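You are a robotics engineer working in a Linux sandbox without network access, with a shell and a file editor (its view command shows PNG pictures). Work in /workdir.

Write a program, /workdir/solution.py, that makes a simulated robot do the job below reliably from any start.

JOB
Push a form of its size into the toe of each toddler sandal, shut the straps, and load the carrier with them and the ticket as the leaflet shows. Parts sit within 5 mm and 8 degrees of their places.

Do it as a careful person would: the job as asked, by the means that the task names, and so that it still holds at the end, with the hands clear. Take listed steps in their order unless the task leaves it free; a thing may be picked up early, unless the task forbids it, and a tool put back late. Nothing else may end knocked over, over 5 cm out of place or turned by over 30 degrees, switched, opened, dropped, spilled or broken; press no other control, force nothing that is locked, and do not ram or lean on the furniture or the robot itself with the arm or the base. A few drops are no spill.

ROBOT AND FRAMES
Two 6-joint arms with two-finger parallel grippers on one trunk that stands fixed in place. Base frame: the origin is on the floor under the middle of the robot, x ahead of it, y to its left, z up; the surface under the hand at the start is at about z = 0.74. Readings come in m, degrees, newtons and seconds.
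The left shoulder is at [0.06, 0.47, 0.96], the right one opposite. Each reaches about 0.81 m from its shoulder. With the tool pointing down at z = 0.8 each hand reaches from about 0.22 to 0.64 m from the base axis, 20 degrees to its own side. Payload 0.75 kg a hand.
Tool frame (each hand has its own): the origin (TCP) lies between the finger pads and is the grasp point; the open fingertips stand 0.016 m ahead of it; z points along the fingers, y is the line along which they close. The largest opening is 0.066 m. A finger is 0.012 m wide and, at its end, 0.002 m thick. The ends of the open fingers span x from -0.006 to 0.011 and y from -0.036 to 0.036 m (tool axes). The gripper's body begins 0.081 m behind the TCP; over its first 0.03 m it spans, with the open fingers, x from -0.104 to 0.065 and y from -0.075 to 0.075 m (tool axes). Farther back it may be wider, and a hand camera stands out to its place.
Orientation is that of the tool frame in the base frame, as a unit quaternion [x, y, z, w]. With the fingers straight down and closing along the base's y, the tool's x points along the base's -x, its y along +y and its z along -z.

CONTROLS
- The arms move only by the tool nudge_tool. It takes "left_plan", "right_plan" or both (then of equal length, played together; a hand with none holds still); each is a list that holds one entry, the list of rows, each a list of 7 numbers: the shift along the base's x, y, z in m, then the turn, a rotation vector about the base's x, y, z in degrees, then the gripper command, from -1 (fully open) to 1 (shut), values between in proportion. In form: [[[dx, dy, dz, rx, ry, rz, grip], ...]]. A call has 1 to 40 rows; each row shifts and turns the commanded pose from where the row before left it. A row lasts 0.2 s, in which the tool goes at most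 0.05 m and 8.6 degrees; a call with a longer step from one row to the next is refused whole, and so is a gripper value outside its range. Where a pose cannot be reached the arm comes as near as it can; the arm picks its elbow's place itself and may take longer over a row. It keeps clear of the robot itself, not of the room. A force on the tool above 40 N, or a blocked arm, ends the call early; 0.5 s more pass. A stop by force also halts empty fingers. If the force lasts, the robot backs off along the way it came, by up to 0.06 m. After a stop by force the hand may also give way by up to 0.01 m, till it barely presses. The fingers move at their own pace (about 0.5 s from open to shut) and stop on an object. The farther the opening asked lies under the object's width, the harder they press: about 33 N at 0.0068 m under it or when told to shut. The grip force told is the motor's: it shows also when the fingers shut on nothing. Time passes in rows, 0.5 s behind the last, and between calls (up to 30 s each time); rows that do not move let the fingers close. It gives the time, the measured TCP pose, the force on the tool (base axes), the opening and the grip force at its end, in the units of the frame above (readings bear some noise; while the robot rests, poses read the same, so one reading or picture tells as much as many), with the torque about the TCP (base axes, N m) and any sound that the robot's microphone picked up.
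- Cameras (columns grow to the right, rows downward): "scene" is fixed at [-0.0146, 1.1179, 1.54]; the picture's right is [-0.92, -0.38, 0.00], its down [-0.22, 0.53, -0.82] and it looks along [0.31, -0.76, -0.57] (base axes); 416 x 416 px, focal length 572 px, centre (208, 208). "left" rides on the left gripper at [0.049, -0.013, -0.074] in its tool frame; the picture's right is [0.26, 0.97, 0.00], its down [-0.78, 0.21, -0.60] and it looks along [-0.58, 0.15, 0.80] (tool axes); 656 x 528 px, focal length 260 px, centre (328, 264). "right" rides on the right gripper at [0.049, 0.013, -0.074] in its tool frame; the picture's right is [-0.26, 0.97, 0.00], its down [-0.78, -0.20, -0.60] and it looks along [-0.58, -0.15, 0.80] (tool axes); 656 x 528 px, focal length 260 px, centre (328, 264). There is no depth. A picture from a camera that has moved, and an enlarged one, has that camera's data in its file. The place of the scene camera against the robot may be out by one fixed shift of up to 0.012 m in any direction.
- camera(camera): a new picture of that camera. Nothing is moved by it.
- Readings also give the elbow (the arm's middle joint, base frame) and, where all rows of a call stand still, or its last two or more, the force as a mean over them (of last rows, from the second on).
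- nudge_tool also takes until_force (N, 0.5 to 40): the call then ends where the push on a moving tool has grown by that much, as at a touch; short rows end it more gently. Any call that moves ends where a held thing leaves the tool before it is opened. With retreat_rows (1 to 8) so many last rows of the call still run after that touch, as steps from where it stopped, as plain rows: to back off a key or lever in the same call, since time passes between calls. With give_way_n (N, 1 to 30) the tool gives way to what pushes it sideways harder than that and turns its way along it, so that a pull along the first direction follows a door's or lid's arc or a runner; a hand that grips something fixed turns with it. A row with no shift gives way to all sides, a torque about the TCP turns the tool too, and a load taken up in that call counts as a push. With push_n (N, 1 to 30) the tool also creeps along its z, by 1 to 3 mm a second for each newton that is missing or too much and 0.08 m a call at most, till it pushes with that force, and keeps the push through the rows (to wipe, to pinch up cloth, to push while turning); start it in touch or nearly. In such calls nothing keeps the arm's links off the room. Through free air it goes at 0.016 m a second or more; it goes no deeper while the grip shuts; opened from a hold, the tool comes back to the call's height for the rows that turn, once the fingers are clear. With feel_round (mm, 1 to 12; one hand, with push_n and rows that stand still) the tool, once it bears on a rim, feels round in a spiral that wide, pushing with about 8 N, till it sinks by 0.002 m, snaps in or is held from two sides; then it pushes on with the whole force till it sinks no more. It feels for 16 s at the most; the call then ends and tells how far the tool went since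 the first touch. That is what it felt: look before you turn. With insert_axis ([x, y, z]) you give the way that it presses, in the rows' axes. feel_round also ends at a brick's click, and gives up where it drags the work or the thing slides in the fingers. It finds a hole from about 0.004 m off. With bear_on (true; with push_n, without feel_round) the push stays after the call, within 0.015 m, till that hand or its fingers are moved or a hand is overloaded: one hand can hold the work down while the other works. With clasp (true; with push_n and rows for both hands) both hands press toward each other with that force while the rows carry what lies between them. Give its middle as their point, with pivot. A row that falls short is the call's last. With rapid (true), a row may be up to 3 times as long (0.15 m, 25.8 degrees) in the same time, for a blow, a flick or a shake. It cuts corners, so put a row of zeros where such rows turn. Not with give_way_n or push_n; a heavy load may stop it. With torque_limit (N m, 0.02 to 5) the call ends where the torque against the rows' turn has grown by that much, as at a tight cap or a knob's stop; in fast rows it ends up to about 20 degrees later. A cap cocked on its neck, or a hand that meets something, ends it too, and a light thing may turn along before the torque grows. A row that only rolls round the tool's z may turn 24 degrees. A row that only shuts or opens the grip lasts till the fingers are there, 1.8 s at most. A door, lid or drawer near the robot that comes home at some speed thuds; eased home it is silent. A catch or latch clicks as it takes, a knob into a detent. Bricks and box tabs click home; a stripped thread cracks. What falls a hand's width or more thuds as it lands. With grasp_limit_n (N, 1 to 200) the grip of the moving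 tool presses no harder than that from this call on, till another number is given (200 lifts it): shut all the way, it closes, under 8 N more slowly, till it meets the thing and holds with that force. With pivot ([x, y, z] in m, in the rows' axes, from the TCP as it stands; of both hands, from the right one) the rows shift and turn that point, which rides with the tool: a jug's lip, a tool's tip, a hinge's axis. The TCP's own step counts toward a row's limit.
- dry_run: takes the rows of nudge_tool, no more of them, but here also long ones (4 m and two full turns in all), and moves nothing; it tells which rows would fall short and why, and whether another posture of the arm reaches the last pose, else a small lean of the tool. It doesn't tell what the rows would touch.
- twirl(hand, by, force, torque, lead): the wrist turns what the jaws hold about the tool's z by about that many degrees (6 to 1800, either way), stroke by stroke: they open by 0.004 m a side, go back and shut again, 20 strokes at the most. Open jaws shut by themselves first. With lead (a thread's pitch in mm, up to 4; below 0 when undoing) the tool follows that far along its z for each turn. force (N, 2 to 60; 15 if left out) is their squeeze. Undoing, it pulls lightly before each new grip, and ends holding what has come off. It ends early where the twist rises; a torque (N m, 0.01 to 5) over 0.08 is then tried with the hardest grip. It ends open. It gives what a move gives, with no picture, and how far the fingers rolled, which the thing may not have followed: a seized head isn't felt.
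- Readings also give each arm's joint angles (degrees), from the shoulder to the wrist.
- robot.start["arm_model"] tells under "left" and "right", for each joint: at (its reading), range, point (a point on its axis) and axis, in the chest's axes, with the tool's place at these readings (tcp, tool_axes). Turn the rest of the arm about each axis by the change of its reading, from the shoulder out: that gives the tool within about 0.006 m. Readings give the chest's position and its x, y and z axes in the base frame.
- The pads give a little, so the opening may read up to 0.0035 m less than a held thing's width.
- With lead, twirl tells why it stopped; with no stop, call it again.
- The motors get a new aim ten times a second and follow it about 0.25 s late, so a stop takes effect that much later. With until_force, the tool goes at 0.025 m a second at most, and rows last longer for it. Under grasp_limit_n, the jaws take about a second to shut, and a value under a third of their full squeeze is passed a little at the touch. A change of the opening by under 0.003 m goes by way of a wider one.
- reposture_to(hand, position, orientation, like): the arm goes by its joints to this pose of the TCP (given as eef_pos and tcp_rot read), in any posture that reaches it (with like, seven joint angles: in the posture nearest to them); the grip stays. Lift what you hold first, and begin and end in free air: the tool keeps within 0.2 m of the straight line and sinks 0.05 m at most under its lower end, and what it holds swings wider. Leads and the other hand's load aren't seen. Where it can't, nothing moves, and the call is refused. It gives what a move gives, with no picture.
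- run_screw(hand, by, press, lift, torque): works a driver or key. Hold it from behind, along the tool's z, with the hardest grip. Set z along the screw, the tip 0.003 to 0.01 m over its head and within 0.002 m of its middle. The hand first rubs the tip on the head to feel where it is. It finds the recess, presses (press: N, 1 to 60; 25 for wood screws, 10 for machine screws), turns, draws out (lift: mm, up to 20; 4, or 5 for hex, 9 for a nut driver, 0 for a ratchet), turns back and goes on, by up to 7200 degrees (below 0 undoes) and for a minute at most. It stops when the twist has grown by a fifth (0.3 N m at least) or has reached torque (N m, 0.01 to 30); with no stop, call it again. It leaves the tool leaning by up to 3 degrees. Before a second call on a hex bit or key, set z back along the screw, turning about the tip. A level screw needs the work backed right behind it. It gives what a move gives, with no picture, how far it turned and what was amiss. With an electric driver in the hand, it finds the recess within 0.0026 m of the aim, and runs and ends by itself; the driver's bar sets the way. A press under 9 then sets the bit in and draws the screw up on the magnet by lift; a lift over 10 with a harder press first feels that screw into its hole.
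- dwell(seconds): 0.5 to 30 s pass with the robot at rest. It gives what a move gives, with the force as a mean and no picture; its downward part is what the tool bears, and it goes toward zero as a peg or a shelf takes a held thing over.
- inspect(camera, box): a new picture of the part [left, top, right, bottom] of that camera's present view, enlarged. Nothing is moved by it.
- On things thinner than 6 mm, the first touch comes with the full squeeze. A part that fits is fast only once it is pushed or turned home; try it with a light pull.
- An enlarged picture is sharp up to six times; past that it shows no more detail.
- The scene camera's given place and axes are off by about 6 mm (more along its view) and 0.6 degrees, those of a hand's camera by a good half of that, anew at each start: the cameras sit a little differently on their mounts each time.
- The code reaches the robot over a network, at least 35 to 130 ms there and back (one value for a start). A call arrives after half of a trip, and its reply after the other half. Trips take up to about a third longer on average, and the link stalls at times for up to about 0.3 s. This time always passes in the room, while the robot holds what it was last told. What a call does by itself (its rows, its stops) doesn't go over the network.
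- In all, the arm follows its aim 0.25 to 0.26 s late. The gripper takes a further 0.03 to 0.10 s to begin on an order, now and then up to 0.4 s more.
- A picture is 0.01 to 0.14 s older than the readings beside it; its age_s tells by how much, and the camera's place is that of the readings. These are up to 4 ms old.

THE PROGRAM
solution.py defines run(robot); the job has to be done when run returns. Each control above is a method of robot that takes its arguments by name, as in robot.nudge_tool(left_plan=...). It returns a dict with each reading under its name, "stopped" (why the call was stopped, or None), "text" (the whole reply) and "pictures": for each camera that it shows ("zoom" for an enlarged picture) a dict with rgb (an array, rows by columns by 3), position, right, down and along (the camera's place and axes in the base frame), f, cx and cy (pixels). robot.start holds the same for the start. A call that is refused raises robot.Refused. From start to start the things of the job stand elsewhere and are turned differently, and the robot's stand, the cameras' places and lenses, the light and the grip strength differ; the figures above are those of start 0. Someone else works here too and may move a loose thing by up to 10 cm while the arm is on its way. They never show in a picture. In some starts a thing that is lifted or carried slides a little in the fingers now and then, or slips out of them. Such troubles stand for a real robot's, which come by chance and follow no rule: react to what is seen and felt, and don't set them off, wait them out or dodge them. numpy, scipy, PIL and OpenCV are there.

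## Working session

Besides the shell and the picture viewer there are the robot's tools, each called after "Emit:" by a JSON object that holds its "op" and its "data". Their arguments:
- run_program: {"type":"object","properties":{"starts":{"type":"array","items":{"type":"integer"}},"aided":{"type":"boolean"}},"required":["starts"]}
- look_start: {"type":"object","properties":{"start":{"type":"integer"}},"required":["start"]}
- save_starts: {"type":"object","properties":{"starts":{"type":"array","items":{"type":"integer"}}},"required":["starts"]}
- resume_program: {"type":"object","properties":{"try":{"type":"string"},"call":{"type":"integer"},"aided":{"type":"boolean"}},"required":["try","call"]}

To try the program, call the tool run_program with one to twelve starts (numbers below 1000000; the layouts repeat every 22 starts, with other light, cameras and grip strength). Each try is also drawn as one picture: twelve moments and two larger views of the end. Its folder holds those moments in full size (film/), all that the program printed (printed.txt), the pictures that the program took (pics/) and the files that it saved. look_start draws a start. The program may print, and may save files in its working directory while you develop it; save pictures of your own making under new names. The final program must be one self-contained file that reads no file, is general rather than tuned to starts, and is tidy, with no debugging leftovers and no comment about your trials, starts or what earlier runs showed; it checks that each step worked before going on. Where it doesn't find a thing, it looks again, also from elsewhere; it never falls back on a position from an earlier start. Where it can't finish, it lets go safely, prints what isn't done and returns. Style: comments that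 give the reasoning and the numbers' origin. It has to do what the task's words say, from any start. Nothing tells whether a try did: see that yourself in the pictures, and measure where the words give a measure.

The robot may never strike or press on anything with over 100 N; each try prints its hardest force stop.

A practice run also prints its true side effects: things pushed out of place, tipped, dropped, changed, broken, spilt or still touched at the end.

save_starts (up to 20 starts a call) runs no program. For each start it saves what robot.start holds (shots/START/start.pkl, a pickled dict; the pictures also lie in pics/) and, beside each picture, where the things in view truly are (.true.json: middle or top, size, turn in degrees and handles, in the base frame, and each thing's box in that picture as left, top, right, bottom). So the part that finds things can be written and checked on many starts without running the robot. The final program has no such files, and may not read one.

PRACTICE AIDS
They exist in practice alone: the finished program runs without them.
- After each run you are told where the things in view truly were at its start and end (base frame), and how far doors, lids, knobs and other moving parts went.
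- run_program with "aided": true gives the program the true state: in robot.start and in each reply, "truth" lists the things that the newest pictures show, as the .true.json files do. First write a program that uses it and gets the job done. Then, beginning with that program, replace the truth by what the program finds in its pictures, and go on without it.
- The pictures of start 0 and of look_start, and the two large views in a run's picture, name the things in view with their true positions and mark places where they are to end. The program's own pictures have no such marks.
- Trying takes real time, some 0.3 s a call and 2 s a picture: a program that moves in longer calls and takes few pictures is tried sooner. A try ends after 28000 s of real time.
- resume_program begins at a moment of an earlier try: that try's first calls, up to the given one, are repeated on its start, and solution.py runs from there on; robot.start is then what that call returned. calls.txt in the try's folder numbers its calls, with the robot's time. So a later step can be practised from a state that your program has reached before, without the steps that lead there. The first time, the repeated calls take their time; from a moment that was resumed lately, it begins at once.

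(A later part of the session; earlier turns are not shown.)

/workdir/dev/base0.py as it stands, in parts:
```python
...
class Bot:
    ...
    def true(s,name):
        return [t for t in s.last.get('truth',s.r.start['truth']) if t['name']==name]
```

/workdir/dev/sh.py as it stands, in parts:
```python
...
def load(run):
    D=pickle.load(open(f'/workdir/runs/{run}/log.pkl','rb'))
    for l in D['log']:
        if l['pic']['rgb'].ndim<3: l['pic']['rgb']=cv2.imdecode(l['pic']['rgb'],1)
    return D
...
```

```bash
cd /workdir; cat src/p8_cell.py; cat dev/e12.py; cat dev/devlib.py
```

```text
# ---------------------------------------------------------------- looking and getting about

# Heading, lean and side tilt (degrees, for the left hand) of the calibration views: spread so that every joint differs.
CALIBRATION_VIEWS = [(0, 10, -20), (-90, 10, 10), (170, -30, 0), (90, -10, -25), (-30, -15, 0)]
# Places (x, y, lean) for the left hand. The fingers hide much of the lower half of the picture, so it
# takes three lookouts to see one half of the table; the other three are for a second look.
LOOKOUTS = [(0.42, 0.09, 14), (0.32, 0.24, 2), (0.42, 0.38, 14)]
OTHER_LOOKOUTS = [(0.47, 0.22, 25), (0.36, 0.5, 8), (0.28, 0.06, 0)]
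PARKED = (0.28, 0.46, 0)
FOUND = 0.85        # a score of identify(); things score above 1, and patches of like colour mostly under 0.75


def high_pose(arm, x, y, lean):
    return frame((x, y * arm.side, TABLE + 0.35), pointing(0, lean * DEG))


class Cell(Planner):
    """The two arms with their cameras, and what they have seen."""

    def __init__(self, robot):
        super().__init__([Arm(robot, "left"), Arm(robot, "right")])
        self.robot, self.active = robot, None
        self.held, self.hold = None, None       # what the active hand holds, and the tool's pose in that thing's frame

    def look(self, arm, target=None, radius=None):
        """A picture of the hand's whole view, or of `radius` round the target."""
        if target is None:
            return View(arm, self.robot.camera(camera=arm.name)["pictures"][arm.name], True)
        wide = self.robot.start["pictures"][arm.name]
        size = np.array(wide["rgb"].shape[1::-1])
        local = apply(inv(arm.camera_pose(arm.joints)), target)
        half = size / 2 * np.clip(1.15 * radius / local[2] * wide["f"] / (size[1] / 2), 1 / 6, 1)
        centre = np.clip(local[:2] / local[2] * wide["f"] + (wide["cx"], wide["cy"]), half, size - half)
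        corners = [int(value) for value in np.r_[centre - half, centre + half]]
        return View(arm, self.robot.inspect(camera=arm.name, box=corners)["pictures"]["zoom"], False)

    def travel(self, arm, goal):
        """Bring the hand to the goal. One arm works at a time; the other waits at its own side."""
        if self.active not in (None, arm):
            self.park()
        self.active = arm
        solid, height = hand(arm.opening), CLEAR_HEIGHT
        if self.held:       # carried low, it falls least far if it slips
            solid, height = solid.joined(self.held.solid, inv(self.hold)), 0.035
        arm.follow(self.route(arm, solid, goal, self.obstacles(self.held), height))

    def park(self):
        if self.active:
            self.travel(self.active, high_pose(self.active, *PARKED))
            self.active = None

    def open_up(self, arm):
        """Lift the empty hand clear of everything and open it fully, which frees the camera's view."""
        if arm is self.active and hand(FULL_OPENING).lowest(arm.goal) < TABLE + CLEAR_HEIGHT:
            arm.move(*self.overhead(arm, hand(FULL_OPENING), arm.goal, CLEAR_HEIGHT))
        if arm.grip > -1:
            arm.set_opening(FULL_OPENING, grasp_limit_n=200)

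    def look_round(self, arm, target, directions, radius=None):
        """Pictures of the target, taken as nearly along the directions as the arm can."""
        self.open_up(arm)
        poses, sights = (np.concatenate(found) for found in zip(*(self.viewpoints(arm, target, far) for far in (0.24, 0.29, 0.36))))
        if not len(poses):
            raise Failed(f"the {arm.name} hand finds no place to look from")
        costs, views = 4 * np.linalg.norm(poses[:, :3, 3] - target, axis=1), []
        for direction in directions:
            way = np.abs(arm.solve(poses) - arm.wanted).max(axis=1)
            best = np.argmin(costs + np.arccos(np.clip(sights @ unit(direction), -1, 1)) + 0.15 * way)
            self.travel(arm, poses[best])
            views.append(self.look(arm, *((target, radius) if radius else ())))
            costs += np.maximum(30 * DEG - np.arccos(np.clip(sights @ sights[best], -1, 1)), 0) * 2       # the next from elsewhere
        return views

    def in_front(self, thing):
        """The parts of the things that may hide this one."""
        return [part for other in self.things if other not in (thing, self.carrier) and gap(other.pose, thing.pose)[0] < thing.radius + 0.15
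                for part in other.placed]

    # -- calibration

    def first_sighting(self, arm):
        for place in [LOOKOUTS[0], (0.42, 0.02, 22), (0.36, 0.02, 5), (0.45, 0.2, 20)]:
            arm.swing(high_pose(arm, *place))
            view = self.look(arm)
            carrier = rough_carrier_pose(view)
            if carrier is None:
                continue
            if self.carrier.pose is not None and abs(wrap(yaw_of(carrier) - yaw_of(self.carrier.pose))) > np.pi / 2:
                carrier = carrier @ HALF_TURN
            fit = fit_plate(view, carrier, (25, 12, 6, 3, 2))
            if fit:
                return view, carrier, fit
        raise Failed("the carrier is not to be seen")

    def calibrate(self):
        """The hands lie degrees off their readings. The carrier's outline, seen from all round, tells by how much."""
        sightings, places, views = [], [], []
        for arm in self.arms:
            arm.errors[:] = 0
            arm.set_opening(FULL_OPENING)
            arm.swing(high_pose(arm, *PARKED))
        for arm in self.arms:
            view, carrier, fit = self.first_sighting(arm)
            places = places or [carrier]
            sightings.append((arm, view.joints, 0, *fit))
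            misfit, used = adjust(self.arms, sightings, places), 0
            for heading, lean, side in CALIBRATION_VIEWS:
                self.carrier.pose = places[0]
                self.leaflet_foot = self.carrier.beads[:, 0].max() + 0.015
                wish = frame(R=pointing(heading * arm.side * DEG, lean * DEG, side * arm.side * DEG))
                options = [(gap(T, wish)[1] + 2 * aside, T) for aside in (0, 0.06, 0.12) for T in self.viewpoints(
                    arm, places[0][:3, 3] + (0, aside * arm.side, 0), 0.3, (heading + np.arange(-40, 41, 20)) * arm.side)[0]]
                if not options:
                    continue
                arm.swing(min(options, key=lambda option: option[0])[1])
                close = self.look(arm)
                fit = fit_plate(close, places[0], (30, 15, 8, 4, 2))
                if fit:
                    views.append(close)
                    sightings.append((arm, close.joints, 0, *fit))
                    misfit, used = adjust(self.arms, sightings, places), used + 1
            arm.swing(high_pose(arm, *PARKED))
            if used < 4 or misfit.max() > 4:
                raise Failed("the views of the carrier do not agree")
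        # The plate's outline is the same either way round; the white ticket holder tells which it is.
        rim = self.carrier.at(np.eye(4)).holder_beads[:, :3]
        for view in views:
            view.pose = view.arm.camera_pose(view.joints)
        self.carrier.pose = max(places[0], places[0] @ HALF_TURN,
                                key=lambda T: is_table(self.carrier.at(T).colours_in(views, rim)).mean())

    # -- finding things

    def track_carrier(self, views):
        """Follow the carrier, and its load with it, to where the views show it."""
        carrier = self.carrier
        for slack in 0, 0.12:
            with self.supposing():
                if slack:
                    guesses = [carrier.at(carrier.pose @ frame(R=rot(2, turn * DEG))) for turn in range(-40, 41, 4)]
                    self.move_carrier(search(views, guesses, slack)[0][1].pose)
                pose, share, length = fit_outline(views, carrier, (14, 8, 4, 2), hiding=self.in_front(carrier))
            if share > 0.6 and length > 0.25:
                return self.move_carrier(pose)
        raise Failed("the carrier is not where it was")

    def support(self, place):
        """The height of what a thing stands on at this place (x, y)."""
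        return TABLE + 0.01 * bool(np.all(np.abs(apply(inv(self.carrier.pose), (*place, TABLE))[:2]) < PLATE_HALF))

    def find(self, wanted, views):
        """Give each of the wanted things, which are alike in colour, its place; None where there is none for it."""
        kinds, places, spots = list({thing.name: thing for thing in wanted}.values()), [], []
        loaded = [apply(thing.pose, thing.parts[0]) for thing in self.load if isinstance(thing, Sandal)]
        for view in views:
            for place in blobs(view, kinds[0]):
                if all(np.linalg.norm(place - other) > 0.03 for other in places) and not any(within(sole, place, 0) for sole in loaded):
                    places.append(place)
        found = [identify(views, kinds, flat(*place, 0, self.support(place) + kinds[0].rest)) for place in places]
        for options in sorted(filter(None, found), key=lambda options: -options[0][0]):
            if all(gap(options[0][1].pose, other[0][1].pose)[0] > 0.04 for other in spots):
                spots.append(options)
        best = [[max((option for option in options if option[1].name == thing.name), key=lambda option: option[0], default=(0, thing))
                 for options in spots] for thing in wanted]
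        # The spare forms lie beyond the leaflet's foot.
        scores = np.array([[score and score - 5 * max(seen.pose[0, 3] - self.leaflet_foot - 0.08 * (seen.name == "ticket"), 0)
                            for score, seen in row] for row in best])
        for thing in wanted:
            thing.pose = None
        for row, column in zip(*linear_sum_assignment(scores, maximize=True)):
            if scores[row, column] > FOUND:
                wanted[row].pose = best[row][column][1].pose

    def survey(self):
        """Look over the whole table and find all that is not on the carrier yet."""
        groups = [[thing for thing in group if thing not in self.load]
                  for group in (self.sandals[:2], self.sandals[2:], self.forms, [self.ticket])]
        views = []
        for lookouts in LOOKOUTS, OTHER_LOOKOUTS:
            for arm in sorted(self.arms, key=lambda arm: arm is not self.active):
                self.open_up(arm)
                for place in lookouts:
                    self.travel(arm, high_pose(arm, *place))
                    views.append(self.look(arm))
            self.track_carrier(views)
            for group in filter(None, groups):
                self.find(group, views)
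            groups = [group for group in groups if any(thing.pose is None for thing in group)]
            if not groups:
                break
        if self.ticket.pose is not None and self.ticket not in self.load:
            self.stand.pose = raised(self.ticket.pose, -Ticket.rest)
        if self.floor is None:
            self.floor = np.vstack([thing.beads for thing in self.things if thing not in (self.stand, self.ticket)])
RESUME=None
MOST_TRIES=3
def run(robot):
    robot=Counting(robot); t=time.process_time(); j=None; tries=collections.Counter()
    try:
        if RESUME:
            j,_=restore(robot,*RESUME)
        else:
            j=Job(robot)
            j.calibrate(); j.survey()
            for th in j.things: note(th.name,ps(th.pose))
        fails=0
        while entry := next((entry for entry in j.due() if tries[entry[0]] < MOST_TRIES), None):
            aim, step, *things = entry
            checkpoint(robot,(j,0),aim); tries[aim] += 1
            try: step(*things)
            except Failed as failure:
                print(f"{robot.n} {aim}: {failure}."); note('FAIL',failure); fails+=1
                if fails>4: break
                j.recover()
        j.open_up(j.active); j.park()
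        print('left',[e[0] for e in j.due()],{k:v for k,v in tries.items() if v>1})
    except Exception as e: print('FAILED',repr(e)); note(traceback.format_exc())
    finally: print('calls',robot.n,'pics',len(LOG),'cpu %.0f'%(time.process_time()-t)); save(errors=[a.errors for a in j.arms],carrier=j.carrier.pose)


import pickle,os,time,traceback,sys
np.set_printoptions(precision=4,suppress=True,linewidth=160)
LOG=[]; LAGS=[]; OUT=[]; ROBOT=[None]
def ps(T): return 'None' if T is None else '(%.1f %.1f %.1f | y%.1f p%.1f r%.1f)'%(*(T[:3,3]*1e3),*Rotation.from_matrix(T[:3,:3]).as_euler('ZYX',degrees=True))
def pos(x,y,z): return np.array([x,y,z])*MM
def note(*a):
    if ROBOT[0]: OUT.append('%4d/%3d '%(ROBOT[0].n,len(LOG)-1)+' '.join(map(str,a)))
def callers(k,n=2,skip=('traced','<listcomp>','<genexpr>','look','look_round','vinit')):
    f=sys._getframe(k); out=[]
    while f and len(out)<n:
        if f.f_code.co_name not in skip: out.append(f.f_code.co_name)
        f=f.f_back
    return '<'.join(out)
_vinit=View.__init__
def vinit(self,arm,picture,wide):
    _vinit(self,arm,picture,wide)
    if getattr(arm.robot,'counting',0):
        pic=dict(picture); pic['rgb']=cv2.imencode('.png',picture['rgb'])[1]
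        self.log=dict(tag=callers(2),n=arm.robot.n,arm=arm.name,pic=pic,joints=self.joints,opening=arm.opening,pose=self.pose,errors=arm.errors.copy(),mount=arm.mount,shoulder=arm.shoulder,truth=arm.robot.truth,wide=wide,white=np.median(arm.whites,axis=0)); LOG.append(self.log)
View.__init__=vinit
_fit=fit_outline
def fit_outline(views,thing,reaches,freedom=ON_TABLE,about=None,hiding=()):
    pose=thing.pose; r=_fit(views,thing,reaches,freedom,about,hiding); c=callers(2)
    if ROBOT[0] and not c.startswith('identify') and 'refine' not in callers(2,1,()):
        note('   fit',c,thing.name,'d',ps(inv(pose)@r[0]),'share %.2f len %.2f'%r[1:])
        for v in views: v.log.setdefault('ov',[]).extend(apply(r[0],p) for p in thing.parts); v.log.setdefault('fits',[]).append((thing.name,pose,r,hiding,freedom,about,len(LOG)-1,c))
    return r
_refine=refine; _last=[]
def refine(views,thing,freedom=ON_TABLE,about=None,hiding=()):
    r=_refine(views,thing,freedom,about,hiding); _last.append((r[0],r[1].pose,hiding)); return r
_sight=Job.sight
def sight(self,thing,views,freedom=ON_TABLE):
    p0=thing.pose; _last.clear()
    try: return _sight(self,thing,views,freedom)
    finally:
        if ROBOT[0] and _last:
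            sc,p,hiding=max(_last,key=lambda e:e[0]); c=callers(2,1); note('   sight',c,thing.name,'d',ps(inv(p0)@p),'score',*['%.2f'%e[0] for e in _last])
            for v in views: v.log.setdefault('ov',[]).extend(apply(p,q) for q in thing.parts); v.log.setdefault('fits',[]).append((thing.name,p0,(p,sc,0),hiding,freedom,None,len(LOG)-1,c))
Job.sight=sight
def save(**kw):
    pickle.dump(dict(log=LOG,lags=LAGS,**kw),open('log.pkl','wb')); open('trace.txt','w').write('\n'.join(OUT)+'\n')
class Counting:
    counting=1
    def __init__(s,robot,n=0): s.__dict__.update(r=robot,n=n,start=robot.start,Refused=robot.Refused,truth=None); ROBOT[0]=s
    def __getattr__(s,k):
        if k.startswith('__'): raise AttributeError(k)
        f=getattr(s.r,k)
        def g(*a,**kw):
            s.n+=1; r=f(*a,**kw)
            if r.get('pictures'): s.truth=r.get('truth')
            for l in r['text'].split('\n'):
                if 'heard' in l: note('   SOUND',l[:80])
            if r.get('stopped'): note('   STOP',r['stopped'])
            return r
        return g
def brief(x):
    if isinstance(x,(Thing,Arm)): return x.name
    if isinstance(x,np.ndarray): return ps(x) if x.shape==(4,4) else str((x*1e3).round()) if x.size<4 else '..'
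    if isinstance(x,(float,np.floating)): return '%.4f'%x
    if isinstance(x,(list,tuple)): return '[%s]'%','.join(map(brief,x)) if len(x)<5 else '..'
    return str(x)[:20]
def trace(cls,name,result=False):
    f=getattr(cls,name)
    def traced(self,*a,**kw):
        if not result: note(name,*map(brief,a))
        r=f(self,*a,**kw)
        if result: note(' ',name,brief(a[0]) if a else '','->',brief(r))
        return r
    traced.__name__=name; setattr(cls,name,traced)
for _n in 'survey seat insert_form push_form shut_strap load_ticket slot_in restore_carrier pick put_down push_carrier recover'.split(): trace(Job,_n)
_sf=Job.sight_form
def sight_form(self,s):
    form=s.form
    try: return _sf(self,s)
    finally:
        if len(_last)>2:
            sc,p,hiding=max(_last[2:],key=lambda e:e[0]); T=[t for t in self.robot.truth or [] if 'toe form' in t['name'] and np.linalg.norm(np.subtract(t['centre'],s.pose[:3,3]))<.08]
            S=[t for t in self.robot.truth or [] if t['name'].endswith('toddler sandal') and np.linalg.norm(np.subtract(t['centre'],s.pose[:3,3]))<.05]
            tr=''
            if T and S: d=rot(2,-(S[0]['yaw']+90)*DEG)@np.subtract(T[0]['centre'],S[0]['centre'])*1e3; tr='true (%.1f %.1f %.1f) y%d tilt %d'%(d[0]-7*s.scale,d[1],d[2],T[0]['yaw']-S[0]['yaw'],T[0]['tilt'])
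            note('   form',ps(inv(s.pose)@p),'score',*['%.2f'%e[0] for e in _last[2:]],tr)
            for l in LOG[-2:]: l.setdefault('ov',[]).extend(apply(p,q) for q in form.parts); l.setdefault('fits',[]).append((form.name,p,(p,sc,0),hiding,ON_TABLE,None,len(LOG)-1,'form'))
Job.sight_form=sight_form
for _n in 'is_seated'.split(): trace(Job,_n,True)
_follow=Arm.follow
def follow(self,path,free=True,band=1.0):
    trim=0.; q0=self.joints.copy(); _follow(self,path,free,band); d=difference(self.pose,self.goal)
    LAGS.append(dict(n=self.robot.n,arm=self.name,tag=callers(3,2),q0=q0,path=np.array(path),q=self.joints.copy(),slack=self.slack.copy(),free=free,trim=trim,d=d,stick=self.stick.copy(),op=self.opening,grip=self.grip,lead=self.lead(self.wanted)+trim,command=self.command))
    if np.linalg.norm(d[:3])>.003 or not(free or np.any(trim)): note('   lag',callers(3,2),(d[:3]*1e3).round(1),(d[3:]/DEG).round(1),'op',self.opening)
Arm.follow=follow
_chk=Job.check_grip
def check_grip(self,arm): note('   grip',arm.opening); _chk(self,arm)
Job.check_grip=check_grip
_seated=Job.is_seated
def is_seated(self,s): note('   off',ps(inv(self.carrier.place_of(s))@s.pose)); return _seated(self,s)
Job.is_seated=is_seated
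_sa=Sandal.strap_angle
def strap_angle(self,views):
    a=_sa(self,views)
    if ROBOT[0]: note('   strap %.0f'%(a/DEG),[t['now'] for t in ROBOT[0].truth or [] if 'strap' in t['name'] and ('left' in t['name'])==(self.foot>0) and ('pink' in t['name'])==(self.size==24)])
    return a
Sandal.strap_angle=strap_angle
class _P(pickle.Pickler):
    def persistent_id(s,o):
        if isinstance(o,Counting): return 'robot'
        if (isinstance(o,type) or callable(o)) and globals().get(getattr(o,'__name__',None)) is o and getattr(o,'__module__',0)==Arm.__module__: return 'c:'+o.__name__
def checkpoint(robot,state,tag=''):
    for a in state[0].arms: a.reply={k:v for k,v in a.reply.items() if k!='pictures'}
    with open(f'ck{robot.n}.pkl','wb') as f: _P(f).dump((robot.start,state))
    note('CHECKPOINT',robot.n,tag)
def restore(robot,run,n):
    class U(pickle.Unpickler):
        def persistent_load(s,k): return robot if k=='robot' else globals()[k[2:]]
    robot.n=n; robot.start,state=U(open(f'/workdir/runs/{run}/ck{n}.pkl','rb')).load(); return state
def true_form(j,arm,s,tag):
    j.look(arm); tr=j.robot.truth or []
    T=sorted([t for t in tr if 'toe form' in t['name']],key=lambda t:np.linalg.norm(np.subtract(t['centre'],s.pose[:3,3])))
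    S=[t for t in tr if t['name'].endswith('toddler sandal') and np.linalg.norm(np.subtract(t['centre'],s.pose[:3,3]))<.05]
    if T and S:
        d=rot(2,-(S[0]['yaw']+90)*DEG)@np.subtract(T[0]['centre'],S[0]['centre'])*1e3
        note('   TRUE',tag,'(%.1f %.1f %.1f) y%d tilt %d'%(d[0]-7*s.scale,d[1],d[2],T[0]['yaw']-S[0]['yaw'],T[0]['tilt']),'tool',ps(inv(s.pose)@arm.pose),'op',arm.opening)
```

```bash
cd /workdir; cat src/p3_view.py src/p4_shapes.py src/p5_fit.py
```

```text
# ---------------------------------------------------------------- pictures

def stated_camera_pose(picture):
    axes = np.c_[picture["right"], picture["down"], picture["along"]]
    return frame(picture["position"], Rotation.from_matrix(axes).as_matrix())


class View:
    """A hand camera's picture, balanced so that the table is (1, 1, 1), with the joint angles it was taken at."""

    def __init__(self, arm, picture, wide):
        self.arm, self.opening = arm, arm.opening
        self.joints = arm.ideal_joints(stated_camera_pose(picture) @ inv(arm.mount))
        self.focal, self.centre = picture["f"], np.array([picture["cx"], picture["cy"]])
        rgb = picture["rgb"].astype(np.float32)
        if wide:
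            arm.whites.append(table_colour(rgb))
        self.image = rgb / np.median(arm.whites, axis=0).astype(np.float32)
        self.size = np.array(rgb.shape[1::-1])
        self.pose = arm.camera_pose(self.joints)
        self.tool = arm.tool_pose(self.joints)
        self.fingers = finger_mask(self)

    def project(self, points, pose=None):
        local = apply(inv(self.pose if pose is None else pose), points)
        return local[..., :2] / np.maximum(local[..., 2:], 0.005) * self.focal + self.centre

    def colours_at(self, points):
        """The colours where the points would show; those outside the picture or behind the fingers are left out."""
        pixels = self.project(points)
        at = pixels[lookup(self.fingers, pixels) == 0].astype(int)
        return self.image[at[:, 1], at[:, 0]]

    def on_plane(self, pixels, z):
        """Where the rays through the pixels meet the level plane at height z."""
        rays = np.c_[(pixels - self.centre) / self.focal, np.ones(len(pixels))] @ self.pose[:3, :3].T
        return self.pose[:3, 3] + rays * (z - self.pose[2, 3]) / np.minimum(rays[:, 2:], -1e-3)


def table_colour(rgb):
    """The typical colour of the bright, nearly grey pixels."""
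    pixels = rgb[::4, ::4].reshape(-1, 3)
    level = pixels.mean(axis=1)
    greyish = np.ptp(pixels, axis=1) < 0.22 * level
    if greyish.sum() < 50:
        return np.float32([190, 190, 190])
    return np.median(pixels[greyish & (level >= 0.75 * np.percentile(level[greyish], 97))], axis=0)


def sample(image, pixels):
    """Bilinear values at a two-dimensional array of pixel positions; NaN outside the picture."""
    at = pixels.astype(np.float32) - 0.5
    return cv2.remap(image, at[..., 0], at[..., 1], cv2.INTER_LINEAR,
                     borderMode=cv2.BORDER_CONSTANT, borderValue=(np.nan,) * 4)


def blueness(image):
    return (image[..., 2] - image[..., 0]) / (image.mean(axis=-1) + 0.1)


def find_edges(view, pixels, normals, reach, inside, outside):
    """Along each normal, the strongest change of colour with `inside` colour before and `outside` colour after it.

    Returns the offsets in pixels and which of them were found.
    """
    steps = np.arange(-round(reach) - 3.5, round(reach) + 3.6, 0.5)
    colours = sample(view.image, pixels[:, None] + steps[:, None] * normals[:, None])
    change = colours[:, 9:-5] - colours[:, 5:-9]
    # Changes of hue count more than those of brightness, which shadows cause too.
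    strength = np.sqrt(np.sum(change ** 2, axis=-1) + 12 * np.var(change, axis=-1))
    score = np.nan_to_num(strength * (inside(colours[:, :-14]) & outside(colours[:, 14:])))
    best = np.clip(score.argmax(axis=1), 1, score.shape[1] - 2)
    before, peak, after = (strength[np.arange(len(best)), best + k] for k in (-1, 0, 1))
    offsets = steps[7:-7][best] + 0.25 * np.clip((before - after) / np.minimum(before - 2 * peak + after, -1e-6), -2, 2)
    found = (score.max(axis=1) > 0.1) & (peak >= before) & (peak >= after) & np.isfinite(offsets)
    return offsets, found


# ---------------------------------------------------------------- the carrier

# The carrier's frame: origin on the table under its middle, x toward the toes, y toward pocket 24 L.
PLATE_HALF, PLATE_CORNER, PLATE_TOP = np.array([0.108, 0.21]), 0.012, 0.012


def plate_outline():
    quarter = np.linspace(0, np.pi / 2, 8)
    arcs = [(PLATE_HALF - PLATE_CORNER) * sign + PLATE_CORNER * np.c_[np.cos(quarter + k * np.pi / 2),
                                                                      np.sin(quarter + k * np.pi / 2)]
            for k, sign in enumerate([(1, 1), (-1, 1), (-1, -1), (1, -1)])]
    points = resample(np.vstack(arcs), 0.005)
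    along = unit(np.roll(points, -1, axis=0) - np.roll(points, 1, axis=0))
    return at_height(points, 0), at_height(along, 0), at_height(along[:, ::-1] * (1, -1), 0)


def is_plate(colours):
    return (blueness(colours) > 0.14) & (colours[..., 1] > colours[..., 0])


def is_table(colours):
    level = colours.mean(axis=-1)
    return (level > 0.55) & (np.ptp(colours, axis=-1) < 0.16 * level)


def brightness(colours):
    return colours.mean(axis=-1)


def rough_carrier_pose(view):
    """The carrier from the largest blue patch; None unless all of it is in the picture."""
    smooth = cv2.GaussianBlur(view.image, (0, 0), 1.2)
    blue = (is_plate(smooth) & (brightness(smooth) > 0.22)).astype(np.uint8)
    outlines, _ = cv2.findContours(cv2.morphologyEx(blue, cv2.MORPH_OPEN, np.ones((5, 5), np.uint8)),
                                   cv2.RETR_EXTERNAL, cv2.CHAIN_APPROX_NONE)
    if not outlines:
        return None
    outline = view.on_plane(max(outlines, key=cv2.contourArea)[:, 0] + 0.5, TABLE + PLATE_TOP)
    (x, y), sides, angle = cv2.minAreaRect(outline[:, :2].astype(np.float32))
    # Before calibration the camera's tilt can stretch the plate by about a fifth.
    if np.abs(np.sort(sides) / (2 * PLATE_HALF) - 1).max() > 0.25:
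        return None
    return flat(x, y, (angle + (90 if sides[0] > sides[1] else 0)) * DEG)


def fit_plate(view, carrier, reaches):
    """The camera's pose in the carrier's frame, from the plate's outline.

    Returns that pose and a matrix that turns an error of it into standard deviations,
    or None if too little of the outline fits.
    """
    base, along, outward = plate_outline()
    guess = inv(carrier) @ view.pose
    x = np.zeros(6)
    for reach in reaches:
        camera = guess @ small_motion(x)
        # Where the plate's side faces the camera, the silhouette is its lower edge.
        hidden = np.sum((camera[:3, 3] - base) * outward, axis=1) < 0
        points = at_height(base, PLATE_TOP * hidden)
        pixels = view.project(points, camera)
        normals = unit(view.project(points + MM * along, camera) - pixels)[:, ::-1] * (1, -1)
        normals *= np.sign(np.sum(normals * (view.project(points + MM * outward, camera) - pixels), axis=1))[:, None]
        offsets, found = find_edges(view, pixels, normals, reach, is_plate, is_table)
        if found.sum() < 40:
            return None
        points, normals, edges = points[found], normals[found], (pixels + offsets[:, None] * normals)[found]

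        def misfit(x):
            off = np.sum((view.project(points, guess @ small_motion(x)) - edges) * normals, axis=1)
            return np.r_[off, x * reach / 6 / np.repeat([0.03, 0.1], 3)]

        fit = least_squares(misfit, x, loss="cauchy", f_scale=reach / 6, x_scale=0.01)
        x = fit.x
    good = np.abs(fit.fun[:-6]) < 0.7
    if good.sum() < 40 or good.mean() < 0.7:
        return None
    # Neighbouring edge points err alike, so each counts as 0.5 px; the arm model itself is good to 0.2 mm and 0.06 degrees.
    spread = 0.5 ** 2 * np.linalg.inv(fit.jac.T @ fit.jac) + np.diag(np.repeat([0.2 * MM, 0.06 * DEG], 3) ** 2)
    return guess @ small_motion(x), np.linalg.inv(np.linalg.cholesky(spread))


def adjust(arms, sightings, carriers):
    """Solve for both arms' errors and the carrier's places so that all sightings of it agree.

    A sighting is (arm, joint angles, index into carriers, camera pose in the carrier's frame, weight).
    Updates arms and carriers in place and returns each sighting's misfit in standard deviations.
    """
    count = len(ERROR_SIZES)

    def unpack(x):
        errors = {arm: x[k * count:(k + 1) * count] * ERROR_SIZES for k, arm in enumerate(arms)}
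        return errors, [flat(*place) for place in x[len(arms) * count:].reshape(-1, 3) * 0.01]

    def misfits(x):
        errors, places = unpack(x)
        rows = []
        for arm, joints, index, seen, weight in sightings:
            off = inv(places[index] @ seen) @ arm.camera_pose(joints, errors[arm])
            rows.append(weight @ np.r_[off[:3, 3], cv2.Rodrigues(off[:3, :3])[0][:, 0]])
        return np.array(rows)

    start = np.r_[np.concatenate([arm.errors / ERROR_SIZES for arm in arms]),
                  np.ravel([(T[0, 3], T[1, 3], yaw_of(T)) for T in carriers]) / 0.01]
    x = least_squares(lambda x: np.r_[misfits(x).ravel(), x[:len(arms) * count]], start, method="lm").x
    errors, carriers[:] = unpack(x)
    for arm in arms:
        arm.errors = errors[arm]
    return np.linalg.norm(misfits(x), axis=1) / np.sqrt(6)


# ---------------------------------------------------------------- shapes

# Things are modelled as unions of convex parts. The numbers (mm) were fitted to outlines in
# calibrated close-ups of size 24; size 21 is the same shape, scaled by the ratio of the lengths.
SCALE = {24: 1.0, 21: 0.895}
FOOTBED = 12.5
BALL = unit(np.array([p for p in itertools.product((-1.0, 0.0, 1.0), repeat=3) if any(p)]))


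def rounded(first, last, count, *fullness):
    """An arc of the unit circle, squared off the more the farther `fullness` is above 2."""
    angles = np.linspace(first, last, count) * DEG
    arc = np.c_[np.cos(angles), np.sin(angles)]
    return np.sign(arc) * np.abs(arc) ** (2 / np.array(fullness))


def mirrored(points):
    return np.vstack([points, points[::-1] * (1, -1, 1)])


def dome(rim, heights, arch, base):
    """Copies of an arch, stood on the points (x, half width) of a rim."""
    return np.array([(x, width * y, base + height * z) for (x, width), height in zip(rim, heights) for y, z in arch])


def box(x, y, z):
    return np.array(list(itertools.product(x, y, z)), float)


# The padded edge of the heel wall, from its front end to the middle of the back.
COLLAR = CubicSpline(range(-3, 4), [(-35.5, 33.4, 46.2), (-58.3, 27.2, 45.3), (-70.5, 17.8, 48.1), (-75.7, 0, 54.6),
                                    (-70.5, -17.8, 48.1), (-58.3, -27.2, 45.3), (-35.5, -33.4, 46.2)])
VAMP_EDGE = 23.6


def sandal_parts(size, foot):
    """Sole, toe cap and three pieces of the heel wall. x points to the toe; foot is 1 for left and -1 for right."""
    rim = np.r_[rounded(0, 90, 15, 3.2, 2.7) * (61.5, 36.2), rounded(95, 180, 15, 2.7, 2.85) * (101.3, 36.2)] + (19.9, 0)
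    sole = mirrored(np.vstack([at_height(rim, 0.6), at_height(rim, 13.6)]))
    cap = rounded(0, 90, 12, 3.2, 2.7)
    heights = (36.8 - 11.2 * cap[:, 0]) * cap[:, 1] ** 0.7
    toe = dome(cap * (57.2, 35.5) + (VAMP_EDGE, 0), heights, rounded(0, 180, 13, 3.65, 2.2), 13.6)
    top = COLLAR(np.linspace(-3, 3, 13))
    bottom = at_height(top * (1.113, 0.98, 1) + (4.1, 0, 0), 16.6)
    heel = [(np.r_[top[k:k + 5], bottom[k:k + 5]][:, None] + 3 * BALL).reshape(-1, 3) for k in (0, 4, 8)]
    for part in sole, toe:      # the toe is drawn toward the inner side
        part[:, 1] -= foot * 4.8 * np.clip((part[:, 0] - 19) / 62.4, 0, 1) ** 2.35
    return [part * SCALE[size] * MM for part in (sole, toe, *heel)]


# The strap is a stiff band on a hinge at the sandal's inner side; its line is given across the sandal, as it stands open.
HINGE, STRAP_OPEN, STRAP_EDGES = np.array([36.0, 21.0]), 95 * DEG, (-2.0, 19.5)
STRAP_LINE = np.array([(36, 21), (52, 21), (68, 27), (79, 42), (82, 58), (77, 75), (62, 88), (45, 89)])
STRAP_TAB = (42, 97)


def strap_points(size, foot, angle, line=STRAP_LINE):
    """Points of the strap's middle line, with the strap open by this angle."""
    across = (line - HINGE) @ rot(2, STRAP_OPEN - angle)[:2, :2].T + HINGE
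    return np.c_[np.full(len(line), np.mean(STRAP_EDGES)), across * (-foot, 1)] * SCALE[size] * MM


def strap_parts(size, foot, angle):
    line = strap_points(size, foot, angle)
    edges = box(np.subtract(STRAP_EDGES, np.mean(STRAP_EDGES)) * SCALE[size], (-1, 1), (-1, 1)) * MM
    return [(line[k:k + 2, None] + edges).reshape(-1, 3) for k in range(len(line) - 1)]


FORM_HALF_LENGTH, FORM_HEIGHT = 37.5, 34.5


def strips(shell, width):
    """A shell, given as arches one behind the other, cut lengthwise into convex parts."""
    return [shell[:, k:k + width + 1].reshape(-1, 3) for k in range(0, shell.shape[1] - 1, width)]


def form_shell(size):
    """x points to the form's nose; its open rear, 2.4 mm thick, leans back to the lip."""
    nose = rounded(0, 90, 12, 2.2)
    arch = np.array([(1, 0), (0.61, 0.65), (0.48, 0.85), (0.31, 0.96), (0, 1)])
    arch = np.r_[arch, arch[-2::-1] * (-1, 1)]
    front = dome(nose * (43.5, 25.6) - (6, 0), (29.4 - 6.6 * nose[:, 0]) * nose[:, 1] ** 0.62, arch, 0)
    rear = np.c_[-20.4 - 17.1 * arch[:, 1], arch * (25.6, FORM_HEIGHT)]
    return np.vstack([front, rear * (1, 0.91, 0.93), rear]).reshape(-1, len(arch), 3) * SCALE[size] * MM


FORM_LABEL = np.array([(x, y, z - 0.022 * y * y) for x, z in [(-36.3, 34.5), (-26.6, 33)] for y in (-8, -4, 0, 4, 8)])


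# A finger's cross-section (mm, tool axes) by the height above the TCP, measured in side views:
# height, least x, greatest x, inner face and outer face from half the opening.
FINGER = np.array([(-16, -4, 8, 0, 2), (0, -10, 11, 1.4, 8.5), (20, -19, 16, 3, 19.5), (30, -23, 19, 4, 25),
                   (45, -30, 27, 5, 27), (70, -30, 27, 5, 27)], float)


def finger_parts(opening):
    points = np.vstack([box((x0, x1), (inner, outer), [-h]) for h, x0, x1, inner, outer in FINGER]) * MM
    return [(points + (0, opening / 2, 0)) * (1, side, 1) for side in (1, -1)]


# ---------------------------------------------------------------- fitting outlines

def hull_of(view, points):
    return cv2.convexHull(view.project(points).astype(np.float32))[:, 0]


def covered(view, parts, grow=0):
    """Mask of the pixels that convex parts (given in the table's frame) cover."""
    mask = np.zeros(view.size[::-1], np.uint8)
    for part in parts:
        hull = np.round(hull_of(view, part).clip(-2e4, 2e4) - 0.5).astype(np.int32)
        cv2.fillConvexPoly(mask, hull, 1)
        if grow:
            cv2.polylines(mask, [hull], True, 1, 2 * grow)
    return mask


def lookup(mask, pixels, beyond=1):
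    """The mask's values at the pixels, and `beyond` outside the picture."""
    at = np.floor(pixels).astype(int)
    inside = np.all((at >= 0) & (at < mask.shape[::-1]), axis=1)
    values = np.full(len(at), beyond, mask.dtype)
    values[inside] = mask[at[inside, 1], at[inside, 0]]
    return values


def finger_mask(view):
    pieces = [apply(view.tool, finger[k:k + 8]) for finger in finger_parts(view.opening) for k in range(0, 20, 4)]
    return covered(view, pieces, grow=int(view.focal / 80))


def outline(view, parts, spacing):
    """Points on the silhouette of a union of convex parts, their pixels and the outward normals."""
    points, normals = [], []
    for part in parts:
        pixels = view.project(part).astype(np.float32)
        corners = cv2.convexHull(pixels, returnPoints=False)[:, 0]
        following = np.roll(corners, -1)
        sides = pixels[following] - pixels[corners]
        ends = np.r_[0, np.cumsum(np.linalg.norm(sides, axis=1).clip(max=1000))]     # sides may run far out of the picture
        at = np.arange(spacing / 2, ends[-1], spacing)
        k = np.searchsorted(ends, at) - 1
        share = ((at - ends[k]) / (ends[k + 1] - ends[k]))[:, None]
        points.append((1 - share) * part[corners[k]] + share * part[following[k]])
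        normals.append(unit(sides[k])[:, ::-1] * (1, -1))
    points, normals = np.vstack(points), np.vstack(normals)
    pixels = view.project(points)
    free = lookup(covered(view, parts), pixels + 3 * normals) == 0
    return points[free], pixels[free], normals[free]


ON_TABLE = np.array([0.03, 0.03, 1e-5, 1e-5, 1e-5, 0.5])


def fit_outline(views, thing, reaches, freedom=ON_TABLE, about=None, hiding=()):
    """Move a thing's shape until its outlines lie on the edges in the views.

    reaches: how far (mm) to search in each round.
    freedom: how far the thing may be off along and round the axes of the frame `about` (its own by default).
    hiding: convex parts of other things that may cover it.
    Returns the pose, the share of the visible outline that fits, and that outline's length.
    """
    pose, about = thing.pose, thing.pose if about is None else about
    masks = [view.fingers | covered(view, hiding, grow=int(view.focal / 100)) for view in views]
    x = np.zeros(6)
    for reach in reaches:
        motion = about @ small_motion(x) @ inv(about)
        rows, visible = [], 0
        for (view, mask), (parts, colours) in itertools.product(zip(views, masks), thing.outlines):
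            placed = [apply(motion @ pose, part) for part in parts]
            pixel = np.linalg.norm(view.pose[:3, 3] - (motion @ pose)[:3, 3]) / view.focal
            points, pixels, normals = outline(view, placed, max(2 * MM / pixel, 2))
            seen = lookup(mask, pixels) == 0
            if not seen.any():
                continue
            visible += seen.sum()
            points, pixels, normals = points[seen], pixels[seen], normals[seen]
            offsets, found = find_edges(view, pixels, normals, max(reach * MM / pixel, 1.5), *colours)
            # An edge and the camera span a plane, in which the shape's point should lie.
            edges = (pixels + offsets[:, None] * normals - view.centre)[found] / view.focal
            planes = unit(np.c_[normals[found], -np.sum(edges * normals[found], axis=1)]) @ view.pose[:3, :3].T
            noise = np.hypot(0.4 * MM, 0.4 * pixel)       # the shapes' error, and the edges'
            rows.append(np.c_[apply(inv(motion @ about), points[found]), planes @ about[:3, :3],
                              planes @ (view.pose[:3, 3] - about[:3, 3]), np.full(len(planes), noise)])
        rows = np.vstack(rows + [np.zeros((0, 8))])
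        if len(rows) < 8:
            return pose, 0.0, 0.0
        points, planes, levels, noise = rows[:, :3], rows[:, 3:6], rows[:, 6], rows[:, 7]
        for _ in range(5):
            turned = points @ exp_rot(x[3:]).T
            misfit = np.sum((turned + x[:3]) * planes, axis=1) - levels
            # Neighbouring points err alike, so that about ten of them count as one.
            weights = 0.1 / (noise ** 2 + (0.15 * reach * MM) ** 2) / (1 + (misfit / (noise + 0.15 * reach * MM)) ** 2)
            slopes = np.c_[planes, np.cross(turned, planes)]
            x = x - np.linalg.solve(slopes.T * weights @ slopes + np.diag(freedom ** -2.0),
                                    slopes.T @ (weights * misfit) + x / freedom ** 2)
    share = np.sum(np.abs(misfit) < 2.5 * noise) / visible
    return about @ small_motion(x) @ inv(about) @ pose, share, visible * 2 * MM


def pinkness(colours):
    return (colours[..., 0] - colours[..., 1]) / (brightness(colours) + 0.1)


def is_pink(colours):
    return (pinkness(colours) > 0.08) & (colours[..., 2] > colours[..., 1])


def is_yellow(colours):
    return (blueness(colours) < -0.08) & (colours[..., 1] - colours[..., 2] > 0.6 * (colours[..., 0] - colours[..., 1]))


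def is_orange(colours):
    return (pinkness(colours) > 0.16) & (colours[..., 2] - colours[..., 1] < 0.1 * (colours[..., 0] - colours[..., 1])) & ~is_yellow(colours)


def is_pale(colours):
    return colours.min(axis=-1) > 0.5


def is_deep(colours):
    return colours.min(axis=-1) < 0.5


def is_black(colours, most=0.36):
    return (brightness(colours) < most) & (np.ptp(colours, axis=-1) < 0.075)


def is_glossy_black(colours):
    return is_black(colours, 0.6)


def is_not_black(colours):
    return ~is_black(colours, 0.4)


def is_grey(colours):
    return (brightness(colours) > 0.25) & (np.abs(blueness(colours)) < 0.12) & (np.abs(pinkness(colours)) < 0.08)


def is_not_orange(colours):
    return ~is_orange(colours)


def is_ground(colours):
    """Table or plate, also in shadow."""
    return (brightness(colours) > 0.1) & (pinkness(colours) < 0.06) & (blueness(colours) > -0.06)


SANDAL_COLOUR = {24: is_pink, 21: is_yellow}
```

```bash
cd /workdir; cat dev/e21.py dev/off.py dev/sh.py; ls runs | tail -30
```

```text
RESUME=('036_start0',68)
def run(robot):
    robot=Counting(robot)
    try:
        if RESUME: j,_=restore(robot,*RESUME)
        else: j=Job(robot); j.calibrate(); j.survey(); checkpoint(robot,(j,0))
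        forms=sorted(j.forms,key=lambda f:j.accesses(f,f.pose).min()); form=forms[0]
        for force,x,lean in [(8,-6,20)]*4+[(8,-13,20)]*2+[(8,-10,0)]*2:
            form.held_opening=(0.02,0.06); form.grip_force=force
            form.offer((tips_at(mm(x*form.scale,0,1),leaning(l*DEG,t)),0) for l,t in [(lean,0),(-lean,1)])
            c=j.accesses(form,form.pose)[0]; i=c.argmin(); arm=j.arms[0]; ops=[]; hold=form.holds[i]
            head=lambda: '%.0f'%(((np.arctan2(arm.pose[1,1],arm.pose[0,1])/DEG)+90)%180-90)
            try:
                j.pick(arm,form,hold); T=raised(arm.goal,-0.018); arm.move(T); ops.append(head()+':%.1f'%(arm.opening*1e3)); s=1 if arm.wanted[5]<0 else -1; last=arm.opening
                for a in [*range(15,151,15),*range(135,-1,-15)]:
                    arm.move(frame(T[:3,3],rot(2,s*a*DEG)@T[:3,:3]))
                    if abs(arm.opening-last)>.00015: ops.append(head()+':%.1f'%(arm.opening*1e3)); last=arm.opening
                arm.move(raised(j.source@j.hold,0.0),step=0.01,free=False); form.pose=j.source; j.let_go(arm,form.approach_opening,approach(j.source@j.hold)[1:])
                print(force,x,lean,*ops)
            except Failed as e:
                print(force,x,lean,*ops,'LOST at',head(),str(e)[26:70],arm.opening); j.held=None; arm.set_opening(.066); j.open_up(arm); j.look(arm)
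                T=[t for t in robot.truth if 'toe form' in t['name']]; t=min(T,key=lambda t:np.linalg.norm(np.subtract(t['centre'],form.pose[:3,3])))
                if t['tilt']>10: print('flipped'); forms.remove(form); form=forms[0]
                else: form.pose=flat(*t['centre'][:2],(t['yaw']+90)*DEG)
    except Exception as e: print('FAILED',repr(e))
    finally: save()
from sh import *
from pl1 import world,mkarm,layout
def views_of(run,idx=None):
    D=pickle.load(open(f'/workdir/runs/{run}/log.pkl','rb')); st=int(run.split('start')[1]); A={n:mkarm(n,st) for n in('left','right')}; V={}
    for i,l in enumerate(D['log']):
        if idx is not None and i not in idx: continue
        l['pic']['rgb']=cv2.imdecode(l['pic']['rgb'],1)
        a=A[l['arm']]; a.mount=l['mount']; a.shoulder=l['shoulder']; a.errors=l['errors']; a.whites=[l['white']]; a.reply={l['arm']+'_opening':l['opening']}
        v=View(a,l['pic'],False); v.log=l; V[i]=v
    return D,V
def thing_of(name,parts0):
    for t in [Sandal(24,1),Sandal(24,-1),Sandal(21,1),Sandal(21,-1),Form(24),Form(21),Ticket(),Stand(),Carrier()]:
        if t.parts[0].shape==parts0.shape and np.allclose(t.parts[0],parts0,atol=1e-5): return t
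def named(n): return [t for t in [Sandal(24,1),Sandal(24,-1),Sandal(21,1),Sandal(21,-1),Form(24),Form(21),Ticket(),Stand(),Carrier()] if t.name==n][0]
def fit_thing(v,k=-1):
    F=v.log['fits']; name,p0,r=F[k][:3]
    if not name.startswith('is_'): return named(name).at(p0)
    start=sum({'is_pink':5,'is_yellow':5,'is_plate':2}.get(f[0],1) for f in F[:k])
    return thing_of(name,apply(inv(r[0]),v.log['ov'][start])).at(p0)
def edges_img(v,th,pose,reach=3,hiding=(),size=520,crop=True):
    R=[]; pixel=np.linalg.norm(v.pose[:3,3]-pose[:3,3])/v.focal
    for parts,colours in th.outlines:
        pts,px,nm=outline(v,[apply(pose,p) for p in parts],max(2*MM/pixel,2)); seen=lookup(v.fingers|covered(v,hiding,grow=int(v.focal/100)),px)==0; px,nm=px[seen],nm[seen]
        if len(px): R.append((px,nm,*find_edges(v,px,nm,max(reach*MM/pixel,1.5),*colours)))
    allp=np.vstack([r[0] for r in R]) if R else np.array([[0,0],v.size]); lo,hi=allp.min(0)-15,allp.max(0)+15; k=size/(hi-lo).max(); M=np.array([[k,0,-k*lo[0]+k/2-.5],[0,k,-k*lo[1]+k/2-.5]])
    im=cv2.warpAffine((255*(v.log['pic']['rgb'][...,::-1]/255)**.8).astype(np.uint8),M,(size,size),flags=cv2.INTER_CUBIC)
    for r in R:
      for p,n,o,f in zip(*r):
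        q=((p-lo)*k).astype(int).tolist(); cv2.circle(im,q,2 if f else 1,(0,200,0) if f and abs(o)*pixel<2.5*np.hypot(.4*MM,.4*pixel) else (0,0,255) if f else (255,128,0),-1)
        if f: cv2.line(im,q,((p+o*n-lo)*k).astype(int).tolist(),(0,255,255),1)
    return im
def true_of(v,word): return [t for t in v.log['truth'] or [] if word in t['name']]
if __name__=='__main__':
    run=lastrun() if sys.argv[1]=='-' else sys.argv[1]; idx=[int(a.split(':')[0]) for a in sys.argv[2:]]; D,V=views_of(run,idx); S=[]
    for a,i in zip(sys.argv[2:],idx):
        v=V[i]; k=int(a.split(':')[1]) if ':' in a else -1; f=v.log['fits'][k]; th=fit_thing(v,k); r=f[2]
        if os.environ.get('REFIT'): r=fit_outline([v],th,(9,6,4,2),*((th.play,v.tool) if v.log['tag'].startswith('sight_held') else (ON_TABLE,None)),f[3])
        S.append(edges_img(v,th,r[0],hiding=f[3])); print(i,th.name,ps(f[1]),ps(r[0]),'%.2f %.2f'%r[1:])
    mont(S,'/workdir/tmp/m.png',3,1)
from vw import *
import glob
def lastrun(): return sorted(glob.glob('/workdir/runs/[0-9]*'))[-1].split('/')[-1]
def load(run):
    D=pickle.load(open(f'/workdir/runs/{run}/log.pkl','rb'))
    for l in D['log']:
        if l['pic']['rgb'].ndim<3: l['pic']['rgb']=cv2.imdecode(l['pic']['rgb'],1)
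    return D
def draw(l,g=1,i=''):
    im=(255*(l['pic']['rgb'][...,::-1]/255)**g).astype(np.uint8)
    for P in l.get('ov',[]): cv2.polylines(im,[(cv2.convexHull(projl(l,P).astype(np.float32)).clip(-3000,3000)*16-8).astype(np.int32)],True,(0,255,0),1,cv2.LINE_AA,4)
    cv2.putText(im,'%s %s %s'%(i,l['arm'][0],l['tag']),(5,22),0,.7,(0,255,255),2); return im
if __name__=='__main__':
    run=lastrun() if sys.argv[1]=='-' else sys.argv[1]
    L=load(run)['log']; A=sys.argv[4:]
    def ok(i,l):
        for a in A:
            if a[0].isdigit():
                lo,_,hi=a.partition('-')
                if int(lo)<=i<=int(hi or lo): return True
            elif l['tag'].startswith(a): return True
        return not A
    S=[draw(l,.8,i) for i,l in enumerate(L) if ok(i,l)]
    mont(S,'/workdir/tmp/m.png',int(sys.argv[2]),float(sys.argv[3])); print(run,len(S),'of',len(L))
028_start10
028_start8
029_start10
030_start10
031_start10
032_start10
032_start8
033_start10
034_start0
034_start1
034_start2
034_start3
034_start4
034_start5
035_start2
036_start0
036_start1
037_start0
038_start0
039_start0
040_start0
041_start1
041_start2
041_start22
041_start4
041_start5
041_start6
041_start7
042_start0
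x11
```

```bash
cd /workdir; python3 - <<'E'
import json,glob
f=sorted(glob.glob('shots/0/pics/*scene*.true.json'))[0]
d=json.load(open(f)); d=d if isinstance(d,list) else list(d.values())[0]
for t in d:
    if 'form' in t['name']: print(t)
E
cat dev/e20.py | head -30; cat runs/041_start7/printed.txt | head -30; cat runs/041_start2/printed.txt | head; cat runs/040_start0/printed.txt | head -20
```

```text
RESUME=None
def run(robot):
    robot=Counting(robot)
    try:
        if RESUME: j,_=restore(robot,*RESUME)
        else: j=Job(robot); j.calibrate(); j.survey(); checkpoint(robot,(j,0))
        for form in [j.sandals[1]]+j.forms:
            if isinstance(form,Form):
                form.held_opening=(0.02,0.06)
                form.offer((tips_at(mm(-6*form.scale,0,0),leaning(l*DEG,t)),0) for l,t in [(20,0),(-20,1)])
            c=j.accesses(form,form.pose)+(0 if isinstance(form,Form) else form.hold_costs); k,i=np.unravel_index(c.argmin(),c.shape); arm=j.arms[k]; ops=[]; hold=form.holds[i]
            def rec(tag):
                ops.append('%s %.1f/%.0f'%(tag[:2],arm.opening*1e3,arm.reply[arm.name+'_gripper_force']))
                if isinstance(form,Sandal): j.sight_held(arm); ops.append('[%.1f %.1f]'%(gap(hold,j.hold)[0]*1e3,gap(hold,j.hold)[1]/DEG))
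            try:
                j.pick(arm,form,hold); rec('pick')
                T=raised(arm.goal,0.07); arm.move(T); rec('up')
                for n in range(2): arm.move(shifted(T,(0,0.03,0)),shifted(T,(0,-0.03,0)),T,shifted(T,(0,0.03,0)),shifted(T,(0,-0.03,0)),T,step=0.012); rec('shift')
                for n in range(2):
                    q=arm.wanted.copy(); arm.follow(arm.joint_path(q,q-np.sign(q[5])*np.array([0,0,0,0,0,120*DEG]))); arm.follow(arm.joint_path(arm.wanted,q)); rec('spin')
                for n in range(2): arm.move(T@frame(R=rot(0,.25)),T@frame(R=rot(0,-.25)),T); rec('roll')
                arm.move(raised(j.source@j.hold,0.0),step=0.01,free=False); form.pose=j.source; j.let_go(arm,form.approach_opening,approach(j.source@j.hold)[1:])
                note(form.name,arm.name,*ops,'@@')
            except Failed as e:
                note(form.name,arm.name,*ops,'@@ LOST',str(e)[26:70],arm.opening); j.held=None; arm.set_opening(.066)
    except Exception as e: print('FAILED',repr(e))
    finally: save()
sandal 24 R left pick 3.4 (0.3 -0.4 -1.5 | y-0.2 p-0.4 r0.2)
 up 3.4 (0.5 -0.5 -1.3 | y-0.5 p-0.8 r0.2)
 shift 3.4 (0.7 -0.4 -1.2 | y-0.5 p-0.9 r0.3)
 shift 3.0 (-0.3 -0.0 -1.2 | y-0.6 p0.2 r1.0)
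 spin 3.0 (-0.7 0.0 -1.4 | y-0.6 p0.9 r1.3)
 spin 3.0 (-0.8 0.1 -1.5 | y-0.6 p1.0 r1.4)
 roll 3.0 (-1.0 0.2 -1.6 | y-0.5 p1.3 r1.5)
 roll 3.0 (-1.0 0.2 -1.6 | y-0.4 p1.5 r1.4)

form 24 left pick 49.9 up 49.9 shift 49.5 shift 49.5 LOST stopped in row 5 (left hand): the held thing 0.0411
form 24 left pick 50.2 up 50.2 shift 49.9 shift 49.9 LOST stopped in row 12 (left hand): the held thin 0.0392
form 21 right pick 45.8 up 45.8 shift 45.8 shift 45.8 spin 45.8 spin 45.8 roll 45.8 roll 45.8
form 21 left pick 44.1 up 44.1 LOST stopped in row 25 (left hand): the held thin 0.0335Traceback (most recent call last):
  File "<stdin>", line 4, in <module>
TypeError: 'float' object is not iterable
```

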